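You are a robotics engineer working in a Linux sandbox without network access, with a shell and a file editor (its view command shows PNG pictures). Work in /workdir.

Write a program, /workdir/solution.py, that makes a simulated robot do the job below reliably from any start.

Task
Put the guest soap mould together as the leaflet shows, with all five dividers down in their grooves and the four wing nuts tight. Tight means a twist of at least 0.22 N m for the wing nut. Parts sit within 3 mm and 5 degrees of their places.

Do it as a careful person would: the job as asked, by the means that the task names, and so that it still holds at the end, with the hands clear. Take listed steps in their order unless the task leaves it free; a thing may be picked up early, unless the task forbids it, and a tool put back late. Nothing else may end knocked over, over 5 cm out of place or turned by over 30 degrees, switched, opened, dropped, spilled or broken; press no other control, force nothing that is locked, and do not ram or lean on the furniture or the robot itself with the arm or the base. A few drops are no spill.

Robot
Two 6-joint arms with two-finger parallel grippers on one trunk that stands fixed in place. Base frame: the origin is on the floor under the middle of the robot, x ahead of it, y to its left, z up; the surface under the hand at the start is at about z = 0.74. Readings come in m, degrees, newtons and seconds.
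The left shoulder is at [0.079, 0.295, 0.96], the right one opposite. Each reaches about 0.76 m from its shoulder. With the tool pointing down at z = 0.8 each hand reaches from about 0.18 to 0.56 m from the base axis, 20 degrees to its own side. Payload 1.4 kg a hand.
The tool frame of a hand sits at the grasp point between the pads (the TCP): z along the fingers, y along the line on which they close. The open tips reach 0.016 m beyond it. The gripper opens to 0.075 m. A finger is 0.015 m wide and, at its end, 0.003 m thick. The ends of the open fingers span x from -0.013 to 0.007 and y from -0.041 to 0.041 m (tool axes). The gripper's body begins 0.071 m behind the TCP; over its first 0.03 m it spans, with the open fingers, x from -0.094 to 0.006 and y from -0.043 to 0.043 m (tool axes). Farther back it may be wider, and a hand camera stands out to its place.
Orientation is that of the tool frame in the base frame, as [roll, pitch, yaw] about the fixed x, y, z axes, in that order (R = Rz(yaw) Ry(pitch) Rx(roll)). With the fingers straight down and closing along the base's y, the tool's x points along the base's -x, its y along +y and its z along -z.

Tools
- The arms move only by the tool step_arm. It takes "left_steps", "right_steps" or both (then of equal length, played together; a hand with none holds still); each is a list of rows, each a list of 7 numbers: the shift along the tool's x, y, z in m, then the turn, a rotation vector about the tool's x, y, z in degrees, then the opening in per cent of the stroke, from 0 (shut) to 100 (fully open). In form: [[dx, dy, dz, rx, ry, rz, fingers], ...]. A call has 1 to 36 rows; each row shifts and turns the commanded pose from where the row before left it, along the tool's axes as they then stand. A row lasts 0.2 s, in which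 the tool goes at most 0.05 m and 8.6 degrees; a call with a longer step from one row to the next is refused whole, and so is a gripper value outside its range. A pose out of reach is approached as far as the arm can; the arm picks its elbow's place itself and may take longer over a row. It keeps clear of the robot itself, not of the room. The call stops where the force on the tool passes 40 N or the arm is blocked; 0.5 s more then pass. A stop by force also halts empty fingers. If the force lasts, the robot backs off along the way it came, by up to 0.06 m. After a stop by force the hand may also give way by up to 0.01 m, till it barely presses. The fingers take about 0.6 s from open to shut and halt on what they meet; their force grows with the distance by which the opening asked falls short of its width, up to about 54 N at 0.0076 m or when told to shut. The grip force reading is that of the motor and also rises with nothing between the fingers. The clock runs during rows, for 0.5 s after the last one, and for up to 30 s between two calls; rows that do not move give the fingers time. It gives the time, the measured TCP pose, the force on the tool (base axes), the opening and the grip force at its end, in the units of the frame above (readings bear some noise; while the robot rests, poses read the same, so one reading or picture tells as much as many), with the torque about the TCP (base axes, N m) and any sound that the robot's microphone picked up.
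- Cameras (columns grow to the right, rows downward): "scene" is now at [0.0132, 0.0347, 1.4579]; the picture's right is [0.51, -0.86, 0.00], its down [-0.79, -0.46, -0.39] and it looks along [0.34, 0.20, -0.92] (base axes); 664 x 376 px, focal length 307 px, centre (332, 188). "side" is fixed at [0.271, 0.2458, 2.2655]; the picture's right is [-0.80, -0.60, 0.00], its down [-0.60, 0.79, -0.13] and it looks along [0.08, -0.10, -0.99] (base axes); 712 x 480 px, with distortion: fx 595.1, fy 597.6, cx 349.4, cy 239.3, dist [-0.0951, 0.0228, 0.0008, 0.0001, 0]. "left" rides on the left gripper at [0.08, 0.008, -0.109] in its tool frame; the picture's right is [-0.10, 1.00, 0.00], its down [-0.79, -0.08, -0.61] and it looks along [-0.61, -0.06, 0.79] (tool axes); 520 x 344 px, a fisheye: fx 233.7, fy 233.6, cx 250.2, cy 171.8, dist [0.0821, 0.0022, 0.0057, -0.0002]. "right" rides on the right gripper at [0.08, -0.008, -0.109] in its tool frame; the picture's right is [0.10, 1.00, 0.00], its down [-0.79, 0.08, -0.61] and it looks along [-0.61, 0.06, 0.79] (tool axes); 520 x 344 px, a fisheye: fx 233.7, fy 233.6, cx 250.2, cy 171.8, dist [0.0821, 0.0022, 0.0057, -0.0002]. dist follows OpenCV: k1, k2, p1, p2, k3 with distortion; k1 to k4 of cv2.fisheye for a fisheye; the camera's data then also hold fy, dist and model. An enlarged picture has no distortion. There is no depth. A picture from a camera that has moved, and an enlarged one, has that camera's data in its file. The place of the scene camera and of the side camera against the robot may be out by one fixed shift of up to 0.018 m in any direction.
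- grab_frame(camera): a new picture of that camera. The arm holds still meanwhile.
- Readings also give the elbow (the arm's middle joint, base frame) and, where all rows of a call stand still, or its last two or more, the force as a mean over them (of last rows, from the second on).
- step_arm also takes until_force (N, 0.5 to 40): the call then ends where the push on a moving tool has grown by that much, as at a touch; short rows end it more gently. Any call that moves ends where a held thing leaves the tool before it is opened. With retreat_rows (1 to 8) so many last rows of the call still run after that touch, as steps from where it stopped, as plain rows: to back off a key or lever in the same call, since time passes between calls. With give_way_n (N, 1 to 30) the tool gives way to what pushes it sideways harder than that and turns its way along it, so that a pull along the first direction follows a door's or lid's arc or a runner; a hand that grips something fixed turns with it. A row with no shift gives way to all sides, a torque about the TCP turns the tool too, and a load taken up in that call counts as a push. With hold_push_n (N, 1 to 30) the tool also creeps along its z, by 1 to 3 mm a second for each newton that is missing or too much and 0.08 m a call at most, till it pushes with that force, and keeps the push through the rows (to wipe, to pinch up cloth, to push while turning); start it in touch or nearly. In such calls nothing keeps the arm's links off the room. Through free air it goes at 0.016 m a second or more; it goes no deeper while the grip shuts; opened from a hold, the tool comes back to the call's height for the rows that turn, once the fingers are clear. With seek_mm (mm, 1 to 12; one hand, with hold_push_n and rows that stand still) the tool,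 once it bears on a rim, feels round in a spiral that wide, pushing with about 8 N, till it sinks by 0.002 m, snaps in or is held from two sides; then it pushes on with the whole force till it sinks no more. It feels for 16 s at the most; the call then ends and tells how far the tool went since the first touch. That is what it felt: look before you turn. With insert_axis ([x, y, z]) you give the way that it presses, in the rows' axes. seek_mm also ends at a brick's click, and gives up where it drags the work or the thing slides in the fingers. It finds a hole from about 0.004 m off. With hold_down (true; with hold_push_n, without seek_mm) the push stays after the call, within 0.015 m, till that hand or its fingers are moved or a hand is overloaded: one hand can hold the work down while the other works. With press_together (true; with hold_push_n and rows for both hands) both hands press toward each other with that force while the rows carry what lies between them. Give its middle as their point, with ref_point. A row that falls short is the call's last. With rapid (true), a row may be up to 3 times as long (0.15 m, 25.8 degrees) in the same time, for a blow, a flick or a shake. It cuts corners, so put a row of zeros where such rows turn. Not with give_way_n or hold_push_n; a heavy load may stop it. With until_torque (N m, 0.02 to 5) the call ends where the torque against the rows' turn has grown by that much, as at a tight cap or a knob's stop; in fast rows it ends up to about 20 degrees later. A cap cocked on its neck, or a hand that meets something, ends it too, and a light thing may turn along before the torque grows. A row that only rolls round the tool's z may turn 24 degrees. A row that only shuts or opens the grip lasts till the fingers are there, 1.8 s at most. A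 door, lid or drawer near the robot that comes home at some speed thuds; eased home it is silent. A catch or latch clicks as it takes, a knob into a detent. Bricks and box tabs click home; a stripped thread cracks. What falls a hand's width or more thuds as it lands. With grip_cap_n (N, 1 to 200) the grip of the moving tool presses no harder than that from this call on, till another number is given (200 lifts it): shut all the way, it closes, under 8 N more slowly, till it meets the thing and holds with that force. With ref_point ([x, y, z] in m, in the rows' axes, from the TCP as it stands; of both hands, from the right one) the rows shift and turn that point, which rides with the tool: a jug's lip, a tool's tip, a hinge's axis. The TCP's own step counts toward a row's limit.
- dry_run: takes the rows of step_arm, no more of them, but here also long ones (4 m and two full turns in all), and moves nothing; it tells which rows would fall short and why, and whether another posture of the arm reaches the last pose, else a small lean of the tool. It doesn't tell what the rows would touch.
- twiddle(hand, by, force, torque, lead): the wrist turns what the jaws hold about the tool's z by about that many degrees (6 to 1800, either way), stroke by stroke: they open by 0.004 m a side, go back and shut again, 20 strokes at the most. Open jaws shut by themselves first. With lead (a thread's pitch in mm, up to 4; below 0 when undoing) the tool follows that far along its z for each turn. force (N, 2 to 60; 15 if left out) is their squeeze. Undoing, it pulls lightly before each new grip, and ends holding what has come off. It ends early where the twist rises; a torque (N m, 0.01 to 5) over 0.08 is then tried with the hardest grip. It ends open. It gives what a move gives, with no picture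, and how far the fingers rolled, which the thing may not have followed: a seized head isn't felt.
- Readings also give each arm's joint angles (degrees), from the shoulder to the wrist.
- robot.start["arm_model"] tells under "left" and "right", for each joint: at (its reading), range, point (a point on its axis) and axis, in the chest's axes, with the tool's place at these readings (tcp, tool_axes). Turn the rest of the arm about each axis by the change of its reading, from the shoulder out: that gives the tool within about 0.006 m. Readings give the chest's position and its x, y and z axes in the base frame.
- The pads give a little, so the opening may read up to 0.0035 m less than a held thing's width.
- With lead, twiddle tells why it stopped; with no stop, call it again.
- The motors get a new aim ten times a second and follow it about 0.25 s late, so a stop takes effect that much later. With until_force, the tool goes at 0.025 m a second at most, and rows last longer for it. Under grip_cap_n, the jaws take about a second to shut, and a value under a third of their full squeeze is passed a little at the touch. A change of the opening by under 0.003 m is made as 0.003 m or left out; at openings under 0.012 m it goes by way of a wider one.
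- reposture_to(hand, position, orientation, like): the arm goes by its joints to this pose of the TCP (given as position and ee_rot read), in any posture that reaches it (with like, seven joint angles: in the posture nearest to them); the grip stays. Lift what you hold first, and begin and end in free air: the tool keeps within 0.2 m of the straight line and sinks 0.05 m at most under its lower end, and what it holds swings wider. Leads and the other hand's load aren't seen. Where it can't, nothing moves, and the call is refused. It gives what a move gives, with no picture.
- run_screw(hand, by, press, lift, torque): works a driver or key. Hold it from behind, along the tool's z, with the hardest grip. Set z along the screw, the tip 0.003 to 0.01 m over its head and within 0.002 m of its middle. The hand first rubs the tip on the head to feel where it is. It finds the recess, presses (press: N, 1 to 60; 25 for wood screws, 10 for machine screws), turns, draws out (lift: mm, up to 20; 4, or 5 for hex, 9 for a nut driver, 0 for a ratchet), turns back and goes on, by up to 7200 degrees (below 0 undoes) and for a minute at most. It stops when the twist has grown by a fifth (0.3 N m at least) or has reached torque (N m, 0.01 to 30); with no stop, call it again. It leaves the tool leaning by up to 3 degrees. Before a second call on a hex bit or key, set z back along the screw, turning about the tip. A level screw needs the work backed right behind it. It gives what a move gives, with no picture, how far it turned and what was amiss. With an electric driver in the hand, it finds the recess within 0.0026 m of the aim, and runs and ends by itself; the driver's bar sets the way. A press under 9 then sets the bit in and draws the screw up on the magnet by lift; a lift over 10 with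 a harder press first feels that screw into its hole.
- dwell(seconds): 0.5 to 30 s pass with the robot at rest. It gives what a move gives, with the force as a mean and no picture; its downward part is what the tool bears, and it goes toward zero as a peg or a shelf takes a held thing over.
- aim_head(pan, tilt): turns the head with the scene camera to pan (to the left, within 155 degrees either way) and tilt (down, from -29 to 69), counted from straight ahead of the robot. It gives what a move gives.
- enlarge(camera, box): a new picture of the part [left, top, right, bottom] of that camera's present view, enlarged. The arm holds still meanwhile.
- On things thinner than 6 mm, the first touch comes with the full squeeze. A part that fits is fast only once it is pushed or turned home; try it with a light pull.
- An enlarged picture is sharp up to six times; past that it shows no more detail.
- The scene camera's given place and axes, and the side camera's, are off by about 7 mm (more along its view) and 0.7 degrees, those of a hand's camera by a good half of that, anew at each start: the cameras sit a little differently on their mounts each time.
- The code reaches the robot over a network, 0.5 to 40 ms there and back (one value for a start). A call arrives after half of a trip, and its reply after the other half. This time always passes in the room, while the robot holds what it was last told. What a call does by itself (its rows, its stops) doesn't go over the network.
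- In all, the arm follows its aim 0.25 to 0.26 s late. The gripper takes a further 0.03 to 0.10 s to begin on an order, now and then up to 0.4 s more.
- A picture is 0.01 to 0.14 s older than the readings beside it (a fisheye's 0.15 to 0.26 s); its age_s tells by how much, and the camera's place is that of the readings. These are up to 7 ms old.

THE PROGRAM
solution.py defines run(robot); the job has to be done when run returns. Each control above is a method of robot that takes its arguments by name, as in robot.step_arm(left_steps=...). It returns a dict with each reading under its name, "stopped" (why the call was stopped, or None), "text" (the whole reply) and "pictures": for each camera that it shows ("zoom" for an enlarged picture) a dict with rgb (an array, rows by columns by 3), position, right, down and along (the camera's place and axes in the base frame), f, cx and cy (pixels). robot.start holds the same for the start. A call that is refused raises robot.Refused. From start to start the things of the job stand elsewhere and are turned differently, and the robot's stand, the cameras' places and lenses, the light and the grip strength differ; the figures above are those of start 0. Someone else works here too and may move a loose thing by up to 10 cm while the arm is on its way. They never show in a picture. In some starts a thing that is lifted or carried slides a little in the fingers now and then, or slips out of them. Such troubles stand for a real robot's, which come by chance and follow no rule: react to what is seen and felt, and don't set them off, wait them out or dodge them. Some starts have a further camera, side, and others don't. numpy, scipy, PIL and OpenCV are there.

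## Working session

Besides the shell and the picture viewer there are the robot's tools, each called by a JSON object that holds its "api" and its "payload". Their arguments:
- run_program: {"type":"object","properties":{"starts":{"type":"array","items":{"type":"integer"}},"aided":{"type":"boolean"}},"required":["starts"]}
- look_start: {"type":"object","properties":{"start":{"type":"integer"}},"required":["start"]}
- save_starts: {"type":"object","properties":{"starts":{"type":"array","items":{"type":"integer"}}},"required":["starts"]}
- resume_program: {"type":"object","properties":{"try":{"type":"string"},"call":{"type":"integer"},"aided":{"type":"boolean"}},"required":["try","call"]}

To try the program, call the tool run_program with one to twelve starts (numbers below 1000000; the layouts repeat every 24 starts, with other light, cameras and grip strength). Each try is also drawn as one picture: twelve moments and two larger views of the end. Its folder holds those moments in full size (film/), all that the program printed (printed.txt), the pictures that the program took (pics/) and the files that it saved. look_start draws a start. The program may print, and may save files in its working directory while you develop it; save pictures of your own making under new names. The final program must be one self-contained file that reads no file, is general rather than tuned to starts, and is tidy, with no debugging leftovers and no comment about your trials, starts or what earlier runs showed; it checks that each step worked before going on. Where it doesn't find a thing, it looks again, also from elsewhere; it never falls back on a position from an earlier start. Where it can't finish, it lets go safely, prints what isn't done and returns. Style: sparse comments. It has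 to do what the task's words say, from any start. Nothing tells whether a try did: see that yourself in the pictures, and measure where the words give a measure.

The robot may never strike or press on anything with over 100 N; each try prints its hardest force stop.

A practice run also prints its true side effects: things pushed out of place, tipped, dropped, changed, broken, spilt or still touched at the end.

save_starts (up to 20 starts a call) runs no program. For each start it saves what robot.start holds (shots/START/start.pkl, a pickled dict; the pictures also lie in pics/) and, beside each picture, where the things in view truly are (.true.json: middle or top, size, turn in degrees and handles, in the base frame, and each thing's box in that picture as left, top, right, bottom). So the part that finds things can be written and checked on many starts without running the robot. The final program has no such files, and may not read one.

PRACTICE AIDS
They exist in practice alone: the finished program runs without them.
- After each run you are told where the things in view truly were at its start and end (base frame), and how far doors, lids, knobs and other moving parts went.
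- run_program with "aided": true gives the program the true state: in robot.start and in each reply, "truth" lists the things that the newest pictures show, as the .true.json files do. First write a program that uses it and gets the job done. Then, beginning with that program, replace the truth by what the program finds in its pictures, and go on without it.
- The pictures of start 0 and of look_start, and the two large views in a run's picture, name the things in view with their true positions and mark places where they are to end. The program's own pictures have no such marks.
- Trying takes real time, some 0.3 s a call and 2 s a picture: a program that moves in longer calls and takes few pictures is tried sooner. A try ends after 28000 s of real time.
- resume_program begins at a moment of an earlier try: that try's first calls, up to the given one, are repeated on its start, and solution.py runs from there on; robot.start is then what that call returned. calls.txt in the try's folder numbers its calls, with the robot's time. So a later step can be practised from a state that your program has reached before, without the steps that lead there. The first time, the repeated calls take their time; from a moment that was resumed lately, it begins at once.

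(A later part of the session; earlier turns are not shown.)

```bash
cd /workdir; cat src/e_arm.py src/f_world.py
```

```text
# ---------------------------------------------------------------- arms

FRICTION = np.array([0.28, 0.76, 0.55, 0.45, 0.42, 0.44]) * DEG
SWAY = FRICTION * (1, 1, -1, -1, 1, 1)
PLAY = np.array([0.17, 0.03, 0.03, 0.03, 0.08, 0.06]) * DEG
FOLDED = np.array([180, 180, 145, 180, 180, 180]) * DEG
DRIFT = sigmas(4, 4, 4, 1, 1, 1)
DOWN = np.diag([-1.0, 1.0, -1.0, 1.0])


def line(start, end, step):
    gap = untwist(inv(start) @ end)
    n = int(max(np.linalg.norm(gap[:3]) / step, np.linalg.norm(gap[3:]) / (5 * DEG))) + 1
    return [blend(start, end, (i + 1) / n) for i in range(n)]


class Calibration:
    """A Kalman filter for the gap between the tool's reading and its true pose; its last six states are local."""

    SIGMAS = np.r_[np.array([0.7, 1, 1.5, 2, 1.5, 3.5, 0.1, 0.4, 0.8, 0.8]) * DEG, [0.006] * 6, 0.5 * PLAY[0],
                   sigmas(15, 15, 2, 0.15, 0.15, 0.8), sigmas(1, 1, 1, 0.5, 0.5, 0.5), sigmas(0.8, 0.8, 0.8, 0.2, 0.2, 0.2)]

    def __init__(self, chain):
        self.chain = chain
        self.state = np.zeros(len(self.SIGMAS))
        self.state[6:10] = np.array([0.04, 0.1, 0.7, 1.0]) * DEG
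        self.state[16] = PLAY[0]
        self.cov = np.diag(self.SIGMAS ** 2)

    def features(self, q, slack):
        T, P, A = self.chain.frames(q)
        J = np.vstack([np.cross(A, T[:3, 3] - P).T, A.T])
        masses = np.array([(P[1] + P[2]) / 2, (P[2] + P[3]) / 2, P[4], apply(T, (-0.03, 0, -0.09))])
        weights = np.outer([12, 9, 8, 7], -UP)
        load = [A[i] @ np.cross(masses - P[i], weights)[min(i - 1, 3):].sum(0) for i in range(1, 5)]
        base = np.eye(6)
        base[:3, 3:] = np.cross(np.eye(3), T[:3, 3] - P[0]).T
        world = np.hstack([J, J[:, 1:5] * load, J * (q - (0, 0.5, 1, 1.5, 0, 0)), J @ (slack / PLAY[0])[:, None], base])
        turned = np.kron(np.eye(2), T[:3, :3].T)
        return np.hstack([turned @ world, np.eye(6), turned])

    def gap(self, q, slack=np.zeros(6)):
        return self.features(q, slack) @ self.state

    def doubt(self, q, slack):
        H = self.features(q, slack)
        return H @ self.cov @ H.T

    def travel(self, distance):
        keep = np.ones(len(self.state))
        keep[-6:] = 0.96 * np.exp(-distance / 0.12)
        self.state *= keep
        self.cov = self.cov * np.outer(keep, keep) + np.diag((1 - keep ** 2) * self.SIGMAS ** 2)

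    def learn(self, q, slack, change, doubt):
        H = self.features(q, slack)
        before = H @ self.cov @ H.T
        gain = self.cov @ H.T @ np.linalg.inv(before)
        self.state += gain @ change
        self.cov -= gain @ (before - doubt) @ gain.T


class Arm:
    def __init__(self, robot, hand):
        self.robot, self.hand = robot, hand
        self.chain = Chain(robot.start, hand)
        self.calibration = Calibration(self.chain)
        self.aim = reading_pose(robot.start, hand)
        self.q = self.chain.angles(self.aim)
        self.slack = np.zeros(6)
        self.opening = STROKE
        self.tool = Node(self.aim)
        self.camera = Node(inv(self.aim) @ Picture(robot.start["pictures"][hand]).given, parent=self.tool)
        self.fingers = [Node(np.eye(4), FINGERS[side], self.tool) for side in (-1, 1)]
        self.bodies = self.fingers + [Node(np.eye(4), PALM, self.tool)]
        self.held = None
        self.still = True
        self.note(robot.start, [])

    def note(self, reply, path):
        """Takes in a reply, and follows the play in the gears along the path that led to it."""
        q = self.chain.angles(reading_pose(reply, self.hand))
        motor, link = self.q, self.q + self.slack
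        for aim in path:
            motor = np.clip(motor, aim - FRICTION, aim + FRICTION)
            link = np.clip(link, motor - PLAY, motor + PLAY)
        self.slack = np.clip(link - q, -PLAY, PLAY)
        self.calibration.travel(np.linalg.norm((q - self.q) * (0.4, 0.4, 0.3, 0.2, 0.2, 0.1)))
        self.q, self.reply = q, reply
        self.width = reply[self.hand + "_gripper_width"]
        self.force = np.array(reply.get(self.hand + "_mean force", reply[self.hand + "_force"]))
        self.torque = np.array(reply[self.hand + "_torque"])
        self.tool.T = self.chain.pose(q) @ twist(self.calibration.gap(q, self.slack))
        for side, node in zip((-1, 1), self.fingers):
            node.T = shift(y=side * max(self.width, self.held.shape.size[1] if self.held else 0) / 2)

    def angles_for(self, T):
        q = self.chain.angles(T)
        for _ in range(2):
            q = self.chain.angles(T @ inv(twist(self.calibration.gap(q))))
        return q

    def effort(self, T):
        """A cost for any number of poses: small well inside the arm's range, infinite outside it."""
        T = T.copy()
        T[..., :3, 3] -= self.calibration.state[17:20]
        q, spare = self.chain.solve(T)
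        q = q - self.calibration.state[:6]
        room = np.minimum(q - self.chain.limits[:, 0], np.minimum(self.chain.limits[:, 1], FOLDED) - q).min(-1)
        cost = 1.5 * np.clip(1 - spare / 0.035, 0, 1) ** 2 + np.clip(1 - room / (16 * DEG), 0, 1) ** 2
        return np.where((spare > 0.004) & (room > 4 * DEG), cost, np.inf)

    def strides(self, q, goal, pace):
        step = untwist(inv(self.chain.pose(q)) @ self.chain.pose(goal))
        return max(np.linalg.norm(step[:3]) / (0.045 * pace), np.linalg.norm(step[3:]) / (8 * DEG * max(pace, 1)))

    def rows(self, path):
        rows = []
        for q in path:
            T = self.chain.pose(q)
            step = untwist(inv(self.aim) @ T)
            rows.append([*map(float, step[:3]), *map(float, step[3:] / DEG), float(100 * self.opening / STROKE)])
            self.aim = T
        return rows

    def run(self, path, **options):
        return play({self: path}, **options)

    def wait(self, rows=2, **options):
        return self.run([self.chain.angles(self.aim)] * rows, **options)

    def jaws(self, opening, **options):
        self.opening = opening
        return self.wait(3, **options)

    def track(self, poses):
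        """Joint aims that lead the joints' friction along these true poses."""
        path = np.array([self.q] + [self.angles_for(T) for T in poses])
        lead = np.zeros(6)
        aims = []
        for before, q in zip(path, path[1:]):
            lead = np.clip(lead + 4 * (q - before), -FRICTION, FRICTION)
            aims.append(q + lead)
        return aims

    def along(self, first, step, middle, last):
        """Goes straight to the first pose in short steps, through the middle ones, and straight on to the last."""
        return self.run(self.track(line(self.tool.T, first[0], step) + middle + line(middle[-1], last[0], step)))

    def glide(self, T, step=0.012, **options):
        return self.run(self.track(line(self.tool.T, T, step)), **options)

    def error(self, T):
        return untwist(inv(T) @ self.tool.T)

    def trim(self, T, gain):
        """In free air, part of what the tool misses its goal by is put down to a drift of the command."""
        self.aim = self.aim @ twist(np.clip(self.error(T), -DRIFT, DRIFT) * np.repeat((gain, gain / 2.5), 3))

    def shake(self, T, size=2.2):
        """Sways the joints about the goal, less and less, which frees them of their friction."""
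        goal = self.angles_for(T)
        return self.run([goal + SWAY * a * (-1) ** k for k, a in enumerate(np.linspace(size, 0.8, 8))] + [goal] * 2)

    def settle(self, T, within, tries=3):
        for _ in range(tries):
            if np.all(np.abs(self.error(T)) < within):
                return True
            self.shake(T)
            self.trim(T, 0.5)
        return np.all(np.abs(self.error(T)) < within)


def play(paths, **options):
    """Runs joint paths of equal length, one for each arm given; tells why it stopped early, if it did."""
    arms, pace = list(paths), 3 if options.get("rapid") else 1
    last = [arm.chain.angles(arm.aim) for arm in arms]
    fine = []
    for goals in zip(*paths.values()):
        n = 1
        while True:
            knots = [np.linspace(q, goal, n + 1) for q, goal in zip(last, goals)]
            if all(arm.strides(a, b, pace) <= 1 for arm, k in zip(arms, knots) for a, b in zip(k, k[1:])):
                break
            n += 1 + n // 4
        fine += list(zip(*[k[1:] for k in knots]))
        last = goals
    for i in range(0, len(fine), 36):
        parts = list(zip(*fine[i:i + 36]))
        reply = arms[0].robot.step_arm(**{arm.hand + "_steps": arm.rows(p) for arm, p in zip(arms, parts)}, **options)
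        for arm, p in zip(arms, parts):
            arm.note(reply, [] if reply["stopped"] else p)
            arm.still = len(p) > 1 and np.abs(p[-1] - p[-2]).max() < 1e-6
            if reply["stopped"]:
                arm.aim = arm.chain.pose(arm.q)
        if reply["stopped"]:
            return reply["stopped"]
    return None


# ---------------------------------------------------------------- looking

STANDING = sigmas(1.0, 1.0, 0.1, 0.1, 0.1, 0.5)
RACKED = sigmas(1.5, 1.0, 0.2, 1.0, 0.2, 0.7)
FITTED = sigmas(0.5, 0.5, 0.2, 0.4, 0.1, 0.3)
GRIPPED = sigmas(1.0, 0.3, 1.0, 0.4, 0.7, 0.5)
DISTURBED = sigmas(4, 4, 0.1, 0.1, 0.1, 3)
WALLS, DIVIDERS = ("long", "short"), ("yellow", "blue")


def level(node, sigma):
    """The covariance, in the node's own axes, of sigmas given in the table's axes."""
    A = np.kron(np.eye(2), node.world[:3, :3].T)
    return A @ np.diag(sigma ** 2) @ A.T


class Part(Node):
    def __init__(self, kind, T, parent=None):
        super().__init__(T, SHAPES[kind], parent)
        self.kind, self.slot = kind, None
        self.nominal = None if parent is None else T

    def belief(self):
        """How far the part may have strayed since it was last seen, and from where."""
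        if self.parent is None:
            return level(self, STANDING)
        if not isinstance(self.parent, Part):
            return GRIPPED
        return RACKED if self.slot is None else FITTED, blend(self.nominal, self.T, 0.75)

    @property
    def middle(self):
        return apply(self.world, UP * self.shape.size[2] / 2)


class Eyes:
    def __init__(self, robot, arms):
        self.robot, self.arms = robot, arms
        self.hues = {}
        self.parts = []

    def of(self, kind):
        return [part for part in self.parts if part.kind == kind]

    def picture(self, camera, box=None):
        if box is None:
            picture = Picture(self.robot.grab_frame(camera=camera)["pictures"][camera], self.hues.get(camera))
            self.hues.setdefault(camera, picture.hue)
            return picture
        return Picture(self.robot.enlarge(camera=camera, box=[int(v) for v in box])["pictures"]["zoom"], self.hues.get(camera))

    def view(self, arm, details=(), half=50):
        """The hand camera's picture, with enlarged ones round the given points."""
        if not arm.still:
            arm.wait()
        pictures = [self.picture(arm.hand)]
        for X in details:
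            uv = np.clip(pictures[0].project(apply(inv(arm.camera.world), X)), half, pictures[0].size - half)
            pictures.append(self.picture(arm.hand, np.r_[uv - half, uv + half]))
        return View(arm.camera, pictures, [body for a in self.arms for body in a.bodies])

    def in_sight(self, view):
        near = []
        for part in self.parts:
            X = apply(inv(view.camera.world) @ part.world, part.shape.rows[::7, :3])
            limit = 0.2 if part.kind == "nut" else 0.36
            if np.sum(view.pictures[0].inside(view.pictures[0].project(X)) & (np.linalg.norm(X, axis=1) < limit)) > 3:
                near.append(part)
        return near

    def calibrate_mount(self, arm):
        """Finds where the camera sits, from the open fingertips."""
        view = self.view(arm, [apply(f.world, UP * 0.008) for f in arm.fingers], 45)
        view.hiding = []
        given, best = arm.camera.T, (0, arm.camera.T)
        for depth in (0, -0.008, 0.008):
            arm.camera.T = given @ shift(z=depth)
            fit = Fit([view], arm.fingers, {arm.camera: (sigmas(4, 4, 8, 0.05, 0.05, 0.3), given)}, reaches=(5, 3, 2, 1, 0.5))
            best = max(best, (min(fit.support(f)[0] for f in arm.fingers), arm.camera.T), key=lambda b: b[0])
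        arm.camera.T = best[1]
        return best[0] > 0.55

    def fit(self, arm, view, unsure=None, reaches=(4, 2, 1, 0.5)):
        """Fits the hand and the parts in sight to a view, and learns from it where the arm truly is."""
        parts = self.in_sight(view)
        expected = arm.tool.T.copy()
        loose = {arm.tool: (arm.calibration.doubt(arm.q, arm.slack), expected)}
        for part in parts + [p.parent for p in parts if isinstance(p.parent, Part)]:
            loose[part] = (unsure or {}).get(part, part.belief())
        if np.sqrt(np.trace(loose[arm.tool][0][3:, 3:])) > 2 * DEG:
            swing_onto(view, parts, arm.tool)
            Fit([view], parts, {arm.tool: loose[arm.tool]}, self.parts, (12, 8, 5, 3))
        fit = Fit([view], parts, loose, self.parts, reaches)
        arm.calibration.learn(arm.q, arm.slack, untwist(inv(expected) @ arm.tool.T), fit.doubt(arm.tool))
        return fit
```

```bash
cd /workdir; cat src/g_survey.py src/h_plan.py
```

```text
# ---------------------------------------------------------------- the view from the head

CELL = 2 * MM
CORNER = np.array([-0.1, -0.6])
CELLS = CORNER + CELL * np.moveaxis(np.mgrid[:560, :750], 0, -1)
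COUNTS = dict(base=1, long=2, short=2, yellow=2, blue=3, bar=2, nut=4)
SLIDING = sigmas(4, 4, 0.01, 0.01, 0.01, 3)


def lookup(image, X):
    index = ((X[..., :2] - CORNER) / CELL + 0.5).astype(int)
    return image[np.clip(index[..., 0], 0, image.shape[0] - 1), np.clip(index[..., 1], 0, image.shape[1] - 1)]


def fill(image, uv, value):
    cv2.fillConvexPoly(image, cv2.convexHull((np.clip(uv, -9999, 9999) * 16).astype(np.int32)), value, shift=4)


def paint(image, X, value):
    fill(image, (X[:, 1::-1] - CORNER[::-1]) / CELL, value)


def disc(radius):
    n = int(round(radius / CELL))
    return (np.hypot(*np.mgrid[-n:n + 1, -n:n + 1]) <= n + 0.45).astype(np.uint8)


def depth_inside(mask):
    return cv2.distanceTransform(mask.astype(np.uint8), cv2.DIST_L2, 5) * CELL


def rectangles(field, length, width, most=6):
    """Flat poses at which a rectangle of this size best matches the field, with their scores."""
    every = 1 + int(width / 0.04)
    seeds = CELLS[::every, ::every][field[::every, ::every] > 0.4]
    seeds = seeds[::1 + len(seeds) // 6000]
    if not len(seeds):
        return []
    xs, out = np.linspace(-0.47, 0.47, 12) * length, 3 * MM + every * CELL
    inner = [(x, y * max(width / 2 - CELL * every, 0)) for x in xs for y in (-1, 1)]
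    sides = [(x, y * (width / 2 + out)) for x in xs for y in (-1, 1)]
    ends = [(x * (length / 2 + out), y * width) for x in (-1, 1) for y in (-0.3, 0, 0.3)]
    points = np.array(inner + sides + ends)
    weights = np.r_[[1 / 24] * 24, [-0.6 / 24] * 24, [-0.4 / 6] * 6]
    yaws = np.arange(0, 180, 3 if width > 8 * MM else 1.5) * DEG
    scores = np.array([lookup(field, seeds[:, None] + points @ rot(yaw * UP)[:2, :2].T) @ weights for yaw in yaws])
    yaws, scores = yaws[scores.argmax(0)], scores.max(0)
    found = []
    while len(found) < most and scores.max() > 0.3:
        k = scores.argmax()
        T = flat(*seeds[k], yaws[k])
        found.append((T, scores[k]))
        local = np.abs((seeds - seeds[k]) @ T[:2, :2])
        scores[(local[:, 0] < 0.6 * length) & (local[:, 1] < width / 2 + out)] = 0
    return found


class Survey:
    """Finds the parts, the table top and what else stands on it."""

    def __init__(self, eyes):
        self.eyes, self.parts = eyes, eyes.parts
        self.camera = None

    def look(self):
        whole = self.eyes.picture("scene")
        w, h = whole.size // 3
        canvas = np.zeros((3 * whole.size[1], 3 * whole.size[0], 3), np.float32)
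        focal, centre = 3 * whole.focal, 3 * whole.centre + 1
        for box in [(i * w, j * h, i * w + w + 1, j * h + h + 1) for j in range(3) for i in range(3)]:
            tile = self.eyes.robot.enlarge(camera="scene", box=[int(v) for v in box])["pictures"]["zoom"]
            k = focal[0] / tile["f"]
            M = np.c_[k * np.eye(2), centre - k * (np.array([tile["cx"], tile["cy"]]) - 0.5)]
            cv2.warpAffine(tile["rgb"].astype(np.float32), M, canvas.shape[1::-1], canvas, cv2.INTER_LINEAR, cv2.BORDER_TRANSPARENT)
        self.picture = Picture(dict(tile, rgb=canvas, f=focal[0], cx=centre[0] + 0.5, cy=centre[1] + 0.5), whole.hue)
        self.camera = self.camera or Node(whole.given)
        self.view = View(self.camera, [self.picture], [body for arm in self.eyes.arms for body in arm.bodies])

    def pixels(self, X):
        return self.picture.project(apply(inv(self.camera.T), X))

    def from_above(self, image, z):
        uv = self.pixels(np.dstack([CELLS, np.full(CELLS.shape[:2], TABLE + z)])).astype(np.float32)
        return cv2.remap(image, uv[..., 0], uv[..., 1], cv2.INTER_LINEAR)

    def colours(self, z):
        return self.picture.classify(self.from_above(self.picture.rgb, z))

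    def footprints(self, colour, low, high):
        """Where an upright column of this colour could stand, apart from the parts already found."""
        colours = [YELLOW, WOOD] if colour == YELLOW else [colour]
        field = np.min([self.colours(z)[..., colours].sum(-1) for z in np.linspace(low, high, 2 + int((high - low) / 0.014))], 0)
        for part in self.parts:
            if part.shape.colour in colours:
                paint(field, apply(part.world, part.shape.hull.corners), 0.0)
        return field * self.table

    def find_table(self):
        green = cv2.morphologyEx((self.colours(0)[..., GREEN] > 0.6).astype(np.uint8), cv2.MORPH_OPEN, disc(5 * MM))
        count, labels, stats, _ = cv2.connectedComponentsWithStats(cv2.dilate(green, disc(14 * MM)))
        if count < 2:
            raise Trouble("the table is not in view")
        spots = CELLS[(labels == 1 + stats[1:, cv2.CC_STAT_AREA].argmax()) & (green > 0)]
        self.table, lower_rim = np.zeros_like(green), np.zeros_like(green)
        paint(self.table, spots, 1)
        paint(lower_rim, spots + 0.035 * (spots - self.camera.T[:2, 3]), 1)
        self.table &= lower_rim

    def match(self, part, reaches=(5, 3, 2, 1)):
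        """Fits a part that lies on the table, and tells how well its outline agrees with the picture."""
        return Fit([self.view], [part], {part: level(part, SLIDING)}, self.parts, reaches).support(part)[0]

    def find(self, kind):
        shape = SHAPES[kind]
        length, width, height = shape.size
        field = self.footprints(shape.colour, height - 0.003 if kind == "base" else 0.004, height - 0.003)
        found = []
        for T, score in rectangles(field, length, width):
            part = Part(kind, T)
            support = self.match(part)
            if kind in WALLS and groove_side(self.view, part, self.parts) < 0:
                part.T = part.T @ turn(z=np.pi)
            if support > 0.35:
                found.append((score + support, part))
        missing = COUNTS[kind] - len(self.eyes.of(kind))
        self.parts += [part for _, part in sorted(found, key=lambda f: -f[0])[:missing]]

    def unexplained(self, z):
        """The cells that show neither the table nor a known part."""
        known = np.zeros(self.picture.rgb.shape[:2], np.uint8)
        for part in self.parts:
            for solid in part.shape.solids:
                fill(known, self.pixels(apply(part.world, solid.corners)), 1)
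        known = self.from_above(cv2.dilate(known, np.ones((7, 7), np.uint8)), z)
        return (self.colours(z)[..., GREEN] < 0.35) & (known == 0) & (self.table > 0)

    def find_nuts(self):
        odd = self.unexplained(6 * MM).astype(np.uint8)
        count, labels, stats, _ = cv2.connectedComponentsWithStats(cv2.dilate(odd, disc(2 * MM)))
        found = []
        for i in range(1, count):
            spots = CELLS[(labels == i) & (odd > 0)] if max(stats[i, 2:4]) * CELL < 0.055 else []
            if len(spots) > 12:
                nut = Part("nut", flat(*spots.mean(0), 0))
                score = search(self.view, nut, self.parts, [turn(z=a * DEG) for a in range(0, 180, 10)], grid(0.009, 0.009, 0, MM), MM)
                if score > 0.24:
                    found.append((score + min(len(spots), 50) / 200, nut))
        self.parts += [nut for _, nut in sorted(found, key=lambda f: -f[0])[:COUNTS["nut"] - len(self.eyes.of("nut"))]]

    def find_rack(self):
        """Any one divider suggests places for the full rack; the best of them is fitted with all five."""
        kinds = ["yellow"] * 2 + ["blue"] * 3
        ys = RACK_PITCH * np.arange(2, -3, -1)
        fields = {kind: self.footprints(SHAPES[kind].colour, 0.024, 0.053) for kind in DIVIDERS}
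        guesses = np.array([T @ turn(z=flip) @ shift(x, -y) for kind, field in fields.items()
                            for T, _ in rectangles(field, *SHAPES[kind].size[:2], 3) for flip in (0, np.pi)
                            for y in ys for x in np.arange(-25, 26) * CELL])
        if not len(guesses):
            return
        rows = [(cv2.dilate(fields[kind], disc(CELL)), SHAPES[kind].size[0] / 2, y) for kind, y in zip(kinds, ys)]
        rows += [(self.colours(0.019)[..., BROWN], 0.035, y - RACK_PITCH / 2) for y in ys[:4]]
        score = 0
        for field, half, y in rows:
            xs = np.r_[np.linspace(-1, 1, 16) * (half - 0.002), np.outer((-1, 1), half + np.array([4, 8, 12]) * MM).ravel()]
            X = guesses[:, None, :3, 3] + np.c_[xs, 0 * xs + y, 0 * xs] @ guesses[:, :3, :3].swapaxes(1, 2)
            score = score + lookup(field, X) @ np.r_[[1 / 16] * 16, [-0.1] * 6]
        if score.max() > 2.5:
            rack = Part("rack", guesses[score.argmax()])
            group = [rack] + [Part(kind, shift(0, y, RACK_FLOOR), rack) for kind, y in zip(kinds, ys)]
            Fit([self.view], group, {rack: SLIDING}, self.parts, (5, 3, 2, 1))
            self.parts += group

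    def align(self):
        """The parts' known sizes and the flat table tell the camera's height and tilt."""
        parts = [p for p in self.parts if p.kind != "nut"]
        loose = {p: level(p, SLIDING * (0.3 if p.parent else 3)) for p in parts}
        loose[self.camera] = level(self.camera, sigmas(0.01, 0.01, 12, 0.8, 0.8, 0.01)), self.picture.given
        Fit([self.view], parts, loose, reaches=(4, 3, 2, 1, 1))

    def find_clutter(self):
        """Heights of everything else: pink card lies flat, small things are low, large ones may stand up steeply."""
        odd = cv2.morphologyEx(self.unexplained(0).astype(np.uint8), cv2.MORPH_OPEN, disc(3 * MM))
        odd = cv2.morphologyEx(odd, cv2.MORPH_CLOSE, disc(8 * MM))
        colours = self.colours(0)
        count, labels, stats, _ = cv2.connectedComponentsWithStats(odd)
        height = np.where(depth_inside(1 - self.table) > 0.04, 0.05, 0.0)
        for i in range(1, count):
            blob = labels == i
            if stats[i, cv2.CC_STAT_AREA] * CELL ** 2 < 0.008:
                height[blob] = 0.035
            else:
                pink = cv2.blur(colours[..., OTHER], (15, 15)) > 0.5
                height[blob] = np.where(pink, 0.008, 0.02 + 3 * depth_inside(blob & ~pink | (self.table == 0)))[blob]
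        x, y = np.moveaxis(CELLS, -1, 0)
        height[(x < 0.167) & (np.abs(y) < 0.44)] = 0.115
        height[np.hypot(x, y) < 0.06] = 0.7
        for arm in self.eyes.arms:
            height[np.linalg.norm(CELLS - arm.chain.root[:2], axis=-1) < 0.085] = 0.35
        self.clutter = (TABLE + np.minimum(height, 0.7)).astype(np.float32)

    def run(self):
        first = self.camera is None
        self.look()
        self.find_table()
        for kind in COUNTS:
            if kind not in ("nut", *DIVIDERS) and len(self.eyes.of(kind)) < COUNTS[kind]:
                self.find(kind)
        if not self.eyes.of("rack"):
            self.find_rack()
        if first:
            self.align()
            self.find_table()
        self.find_nuts()
        self.find_clutter()


# ---------------------------------------------------------------- planning

def lattice(solid, spacing=9 * MM):
    """Points on the faces of a solid with eight corners."""
    X = solid.corners.reshape(2, 2, 2, 3)
    for _ in range(3):
        X = np.moveaxis(np.linspace(X[0], X[1], 2 + int(np.linalg.norm(X[1] - X[0], axis=-1).max() / spacing)), 0, 2)
    X[1:-1, 1:-1, 1:-1] = np.nan
    return X[np.isfinite(X[..., 0])]


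@lru_cache(None)
def hand_skin(opening):
    lens = unit(lattice(box(-1, 1, -1, 1, -1, 1), 0.45)) * 0.022 + (0.08, 0, -0.109)
    points = [lens + (0, y, 0) for y in (-0.008, 0.008)] + [lattice(box(-0.094, 0.006, -0.045, 0.045, -0.069, -0.068))]
    points += [lattice(box(-0.09, 0.03, -0.045, 0.045, -0.2, -0.11), 0.03)]
    points += [lattice(solid) + (0, side * opening / 2, 0) for side in (-1, 1) for solid in FINGERS[side].solids[:3]]
    points = np.vstack(points)
    return points[np.unique((points / 0.005).round(), axis=0, return_index=True)[1]]


def spread(T, points):
    return points @ T[..., :3, :3].swapaxes(-1, -2) + T[..., None, :3, 3]


class Ground:
    """The height of everything that the hand must keep clear of."""

    def __init__(self, clutter, parts):
        height = np.full(clutter.shape, TABLE, np.float32)
        for X in sorted((apply(p.world, s.corners) for p in parts for s in p.shape.solids), key=lambda X: X[:, 2].max()):
            paint(height, X, X[:, 2].max())
        self.heights = {0: np.maximum(height, clutter)}

    def gap(self, T, points, margin):
        if margin not in self.heights:
            self.heights[margin] = cv2.dilate(self.heights[0], disc(margin))
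        X = spread(T, points)
        return (X[..., 2] - lookup(self.heights[margin], X)).min(-1)

    def crowding(self, T, points):
        return np.where(self.gap(T, points, 2 * MM) < 0, np.inf, sum(0.6 * (self.gap(T, points, m * MM) < 0) for m in (6, 12)))


class Grasps:
    """Tool poses in a part's frame: the fingertips at `along` toward the camera's side and at `height`, leaning by `leans`."""

    def __init__(self, thickness, places, leans, yaws=(0, 180), tips=(0,), fussy=1.0):
        self.thickness, self.tips = thickness * MM, np.array(tips) * DEG
        rows = [(along, max(height, 1.6 + 5 * np.sin(-lean * DEG)), lean, yaw) for along, height in places for lean in leans for yaw in yaws]
        self.poses = np.array([turn(z=yaw * DEG) @ shift(-along * MM, 0, height * MM) @ DOWN @ turn(y=lean * DEG) @ shift(z=-TIP)
                               for along, height, lean, yaw in rows])
        self.along, _, self.lean, _ = np.array(rows).T
        self.costs = fussy * (((self.along - 8) / 45) ** 2 + ((self.lean + 8) / 25) ** 2)

    def opening(self, kind, tip=0.0):
        return round(self.thickness + (0.018 if kind in ("nut", "stud") else 0.012) + 1.8 * SHAPES.get(kind, PALM).size[2] * np.sin(abs(tip)), 3)


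def both_ways(offsets, height):
    return [(k * x, height) for x in offsets for k in ((1, -1) if x else (1,))]


LEANS = (15, 0, -10, -18, -26, -34, -42)
TIPS = (0, 10, -10, 20, -20, 28, -28, 34, -34)
GRASPS = dict(long=Grasps(18, both_ways((0, 18, 35, 55, 72), 20), LEANS, tips=TIPS[:5]),
              short=Grasps(12, both_ways((0, 12, 32, 46), 22), LEANS, tips=TIPS),
              yellow=Grasps(3.2, both_ways((14, 26, 58, 70), 33), LEANS),
              blue=Grasps(3.2, both_ways((0, 7, 36, 44, 52), 34), LEANS),
              bar=Grasps(30, both_ways((0, 10, 38, 52), 3), LEANS),
              nut=Grasps(14.6, [(0, 0), (12.5, 8)], (0, -12, -20, -28, -36, -42, -48), tips=TIPS[:5]),
              stud=Grasps(6, [(0, 0)], (0, -15, -28, -38), range(0, 360, 20), fussy=0.3))

STUDS = [np.array([x, y, STUD_TOP]) for x in (-STUD_X, STUD_X) for y in (-STUD_Y, STUD_Y)]
SLOTS = dict(long=[flat(0, -STUD_Y, 0, PLATE), flat(0, STUD_Y, np.pi, PLATE)],
             short=[flat(k * END_X, 0, k * np.pi / 2, PLATE) for k in (-1, 1)],
             yellow=[flat(0, k * CELL_Y, 0, PLATE) for k in (-1, 1)],
             blue=[flat(k * CELL_X, 0, np.pi / 2, PLATE) for k in (0, -1, 1)],
             bar=[flat(k * STUD_X, 0, np.pi / 2, PLATE + WALL_H) for k in (-1, 1)],
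             nut=[flat(x, y, 0, PLATE + WALL_H + BAR_H) for x, y, _ in STUDS])
ENTRY = dict(long=STUD_TOP - PLATE, short=WALL_H, yellow=WALL_H, blue=SHAPES["yellow"].size[2],
             bar=STUD_TOP - PLATE - WALL_H, nut=STUD_TOP - PLATE - WALL_H - BAR_H)
RELAY = 3.0


def approaches(kind):
    """For each way round that a part may sit in its slot, the poses that the arm must manage with it."""
    above = shift(z=ENTRY[kind] + 0.012)
    if kind == "nut":
        return np.array([[above @ turn(z=a * DEG)] + [turn(z=(a - b) * DEG) for b in range(0, 181, 45)] for a in range(0, 180, 12)])
    return np.array([[turn(z=a), above @ turn(z=a)] for a in ((0,) if kind in WALLS else (0, np.pi))])


def flats(x, y, yaw):
    T = np.tile(np.eye(4), np.shape(x) + (1, 1))
    T[..., 0, 0] = T[..., 1, 1] = np.cos(yaw)
    T[..., 1, 0], T[..., 0, 1] = np.sin(yaw), -np.sin(yaw)
    T[..., 0, 3], T[..., 1, 3], T[..., 2, 3] = x, y, TABLE
    return T


def outline(kind):
    corners = np.c_[rectangle(*SHAPES[kind].size[:2]), [0.001] * 4]
    return np.vstack([np.linspace(p, q, 1 + int(np.linalg.norm(q - p) / 0.012), False) for p, q in zip(corners, np.roll(corners, -1, 0))])


class Move:
    """One arm takes a part with a grasp, tipped if need be, and sets it down at a pose."""

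    def __init__(self, cost, part, arm, grasp, tip, goal, slot=None):
        self.cost, self.part, self.arm, self.grasp, self.tip, self.goal, self.slot = cost, part, arm, grasp, tip, goal, slot


class Planner:
    def __init__(self, arms, survey):
        self.arms, self.survey, self.parts = arms, survey, survey.parts

    def ground(self, *without):
        return Ground(self.survey.clutter, [p for p in self.parts if p not in without])

    def stances(self, kind, poses, ground=None, tip=0.0, which=slice(None), dip=0.0):
        """Costs by arm, case and grasp of holding a part at all the poses of a case."""
        T = poses[..., None, :, :, :] @ GRASPS[kind].poses[which, None]
        costs = np.array([arm.effort(T).max(-1) for arm in self.arms])
        if dip:
            costs = np.maximum(costs, [arm.effort(T[..., -1, :, :] @ shift(z=0.02) @ turn(y=dip)) for arm in self.arms])
        if ground:
            ok = np.isfinite(costs).any(0)
            checked = T[ok][:, slice(None) if kind == "nut" else slice(1)]
            costs[:, ok] += ground.crowding(checked, hand_skin(GRASPS[kind].opening(kind, tip))).max(-1)
        return costs

    def picks(self, part, ground):
        """Costs by arm and grasp of taking the part from where it is, and by how much it must be tipped."""
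        grasps, costs = GRASPS[part.kind], []
        for tip in grasps.tips:
            T = part.world @ turn(x=tip)
            costs.append(self.stances(part.kind, np.array([T, shift(z=0.025) @ T]), ground, tip) + abs(tip) / (8 * DEG) + (tip != 0))
        return np.min(costs, 0) + 0.3 * grasps.costs, grasps.tips[np.argmin(costs, 0)]

    def fittings(self, kind, slots, ground=None):
        """Costs by arm, slot, way round and grasp of putting a part into slots."""
        grasps = GRASPS[kind]
        which = np.flatnonzero((grasps.lean > -35) & ((grasps.along == 0) | (kind != "nut")))
        poses = slots[..., None, None, :, :] @ approaches(kind)
        costs = np.full((2,) + poses.shape[:-3] + grasps.costs.shape, np.inf)
        costs[..., which] = self.stances(kind, poses, ground, which=which, dip=5 * DEG * (kind in ("short", *DIVIDERS))) + grasps.costs[which]
        return costs

    def options(self, kind, picks, fittings):
        """The cost of each slot for a part, directly or by way of the table."""
        direct = (picks.reshape((2,) + (1,) * (fittings.ndim - 2) + (-1,)) + fittings).min((0, -1, -2))
        return direct if kind in DIVIDERS else np.minimum(direct, picks.min() + fittings.min((0, -1, -2)) + RELAY)

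    def next_move(self, parts, slots):
        """Shares the slots (a dict of poses) out among the parts, and plans the move that comes first."""
        kind, names = parts[0].kind, list(slots)
        picks = [self.picks(part, self.ground(part)) for part in parts]
        fittings = self.fittings(kind, np.array([slots[name] for name in names]), self.ground())
        table = np.minimum([self.options(kind, costs, fittings) for costs, _ in picks], 99)
        for i, j in sorted(zip(*linear_sum_assignment(table)), key=lambda pair: table[pair]):
            total = picks[i][0][:, None] + fittings[:, j]
            a, way, g = np.unravel_index(total.argmin(), total.shape)
            direct = Move(total.min(), parts[i], self.arms[a], g, picks[i][1][a, g], slots[names[j]] @ approaches(kind)[way, int(kind == "nut")], names[j])
            moves = [direct] if direct.cost <= table[i, j] + 1e-6 or kind in DIVIDERS else [direct, self.relay(parts[i], fittings[:, j].min(1))]
            best = min(moves, key=lambda move: move.cost)
            if np.isfinite(best.cost):
                return best
        raise Trouble(f"no way to bring a {parts[0].shape.name} to its place")

    def relay(self, part, onward, keep_out=None):
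        """Plans a move to a free spot from which the part can be taken with a grasp that is cheap in `onward`."""
        kind, ground = part.kind, self.ground(part)
        picks, tips = self.picks(part, ground)
        inland = depth_inside(self.survey.table)
        x, y, yaw = np.meshgrid(np.arange(0.2, 0.6, 0.015), np.arange(-0.45, 0.65, 0.015), np.arange(0, 360, 15 + 15 * (kind == "nut")) * DEG)
        spots = flats(*(v[lookup(inland, np.stack([x, y], -1)) > 0.03] for v in (x, y, yaw)))
        rim = outline(kind)
        spots = spots[ground.gap(spots, rim[::5], 0.014) > 0]
        spots = spots[(ground.gap(spots, rim, 0.014) > 0) & (lookup(inland, spread(spots, rim)).min(-1) > 0.012)]
        if keep_out is not None:
            spots = spots[~lookup(keep_out, spread(spots, rim)).any(-1)]
        extra = 2 * np.linalg.norm(spots[:, :2, 3] - part.middle[:2], axis=1) + RELAY + 0.7 * (ground.gap(spots, rim, 0.028) < 0)
        extra += 20 * np.maximum(0.06 - lookup(inland, spots[:, :3, 3]), 0)
        legs = [(costs, np.unique(np.argsort(costs, 1)[:, :14])) for costs in (picks, onward + 0.3 * GRASPS[kind].costs)]

        def judge(spots, ground):
            cases = np.stack([spots, shift(z=0.03) @ spots], 1) if ground else spots[:, None]
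            return [self.stances(kind, cases, ground, which=which) + costs[:, None, which] for costs, which in legs]

        order = np.argsort(extra)[:5000]
        order = order[np.argsort(extra[order] + sum(leg.min((0, 2)) for leg in judge(spots[order], None)))[:60]]
        if not len(order):
            return Move(np.inf, part, None, 0, 0, None)
        there, back = judge(spots[order], ground)
        total = extra[order] + there.min((0, 2)) + back.min((0, 2))
        k = total.argmin()
        a, g = np.unravel_index(there[:, k].argmin(), there[:, k].shape)
        return Move(total[k], part, self.arms[a], legs[0][1][g], tips[a, legs[0][1][g]], spots[order[k]])

    def convenience(self, places, todo):
        """What the rest of the job would cost with the base at each of these places."""
        total = np.zeros(len(places))
        for kind, (picks, slots) in sorted(todo.items(), key=lambda item: item[0] != "nut"):
            ok = np.isfinite(total)
            fittings = self.fittings(kind, places[ok, None] @ np.array([SLOTS[kind][i] for i in slots]))
            if kind in ("nut", "bar") or not picks:
                total[ok] += fittings.min((0, -1, -2)).sum(-1)
            else:
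                table = np.array([self.options(kind, costs, fittings) for costs in picks])
                total[ok] += (table.min(0).sum(-1) + table.min(-1).sum(0)) / 2 * (1.5 if kind in DIVIDERS else 1)
        return total

    def corridor(self, base, place):
        mask = np.zeros(self.survey.table.shape, np.uint8)
        paint(mask, np.vstack([apply(T, base.shape.solids[0].corners) for T in (base.world, place)]), 1)
        return cv2.dilate(mask, disc(0.016)) > 0

    def in_the_way(self, corridor, parts):
        return [p for p in parts if lookup(corridor, apply(p.world, p.shape.rows[::3, :3])).any()]

    def choose_place(self, base, loose, slots):
        """The best place for the base, and whether it is worth moving there."""
        todo = {kind: ([c for c in (self.picks(p, self.ground(*loose))[0] for p in loose if p.kind == kind) if np.isfinite(c.min())], free)
                for kind, free in slots.items() if free}
        fixed = self.ground(*[p for p in self.parts if p is base or p.parent is base or (p in loose and p.parent is None)])
        inland, rim = depth_inside(self.survey.table), outline("base")
        (x, y), yaw = base.world[:2, 3], yaw_of(base.world)
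        steps = np.meshgrid(np.arange(-0.26, 0.01, 0.01), np.arange(-0.14, 0.15, 0.02), np.arange(-20, 21, 10) * DEG)
        dx, dy, dyaw = (v.ravel() for v in steps)
        places = flats(x + dx, y + dy, yaw + dyaw)
        ok = lookup(inland, spread(places, rim)).min(-1) > 0.012
        for t in (0.35, 0.7, 1):
            ok &= fixed.gap(flats(x + t * dx, y + t * dy, yaw + t * dyaw), rim, 0.02 if t == 1 else 0.01) > 0
        places, costs = places[ok], (8 * np.hypot(dx, 2 * dy) + np.abs(dyaw) / (15 * DEG))[ok]
        costs += self.convenience(places, {"nut": ([], slots["nut"])})
        order = np.argsort(costs)[:250]
        order = order[np.isfinite(costs[order])]
        places, costs = places[order], costs[order] + self.convenience(places[order], {k: v for k, v in todo.items() if k != "nut"})
        for i in np.argsort(costs)[:80]:
            costs[i] += sum(1.5 if p.kind in WALLS else 0.8 for p in self.in_the_way(self.corridor(base, places[i]), loose)) - 100
        here = self.convenience(base.world[None], todo)[0]
        if not len(costs) or not np.isfinite(costs.min()):
            return base.world, False
        return places[costs.argmin()], here > costs.min() + 100 + 2

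    def next_drag(self, base, place):
        """A few pulls at studs are thought through, with the base pivoting like a trailer; the first is returned."""
        ground, blocked = self.ground(base), self.ground(base, *[p for p in self.parts if p.parent is base])
        inland, rim = depth_inside(self.survey.table), outline("base")
        studs = np.array(STUDS) - (0, 0, 0.018)
        margin = 0.006 if blocked.gap(base.world, rim, 0.008) > 0 else 0.0

        def remaining(T):
            return np.linalg.norm(apply(T, studs) - apply(place, studs), axis=1).mean()

        beam, best = [(0.0, base.world, None)], (remaining(base.world) - 0.006, None)
        for _ in range(4):
            grown = []
            for spent, T, first in beam:
                for stud in sorted(studs, key=lambda s: apply(T, s)[0])[:2 + (remaining(T) < 0.04)]:
                    start, way = apply(T, stud), apply(place, stud) - apply(T, stud)
                    for angle, length in product((0, 0.45, -0.45), {min(v, 1.1 * np.linalg.norm(way)) for v in (0.025, 0.05, 0.09)}):
                        pull = rot(angle * UP) @ unit(way) * length
                        path = dragged(T, stud, pull)
                        if blocked.gap(path, rim, margin).min() < 0 or lookup(inland, spread(path, rim)).min() < 0.004:
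                            continue
                        ends = np.array([pose(p=start), pose(p=start + pull), pose(p=start + 0.03 * UP)])
                        costs = self.stances("stud", ends, None if first else ground) + GRASPS["stud"].costs
                        a, g = np.unravel_index(costs.argmin(), costs.shape)
                        if np.isfinite(costs.min()):
                            grown.append((spent + 0.005 + 0.002 * costs.min(), path[-1], first or (self.arms[a], stud, g, pull)))
            beam = sorted(grown, key=lambda b: b[0] + remaining(b[1]))[:10]
            if beam and beam[0][0] + remaining(beam[0][1]) < best[0]:
                best = beam[0][0] + remaining(beam[0][1]), beam[0][2]
        return best[1]


def dragged(T, stud, pull, gyration=0.14, steps=5):
    """The poses of the base while a stud is pulled along a straight line."""
    centre, yaw, path = T[:2, 3].copy(), yaw_of(T), []
    for _ in range(steps):
        lever = np.cross(UP, rot(yaw * UP) @ stud)[:2]
        force = np.linalg.solve(np.eye(2) + np.outer(lever, lever) / gyration ** 2, pull[:2] / steps)
        centre, yaw = centre + force, yaw + lever @ force / gyration ** 2
        path.append((*centre, yaw))
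    return flats(*np.transpose(path))
```

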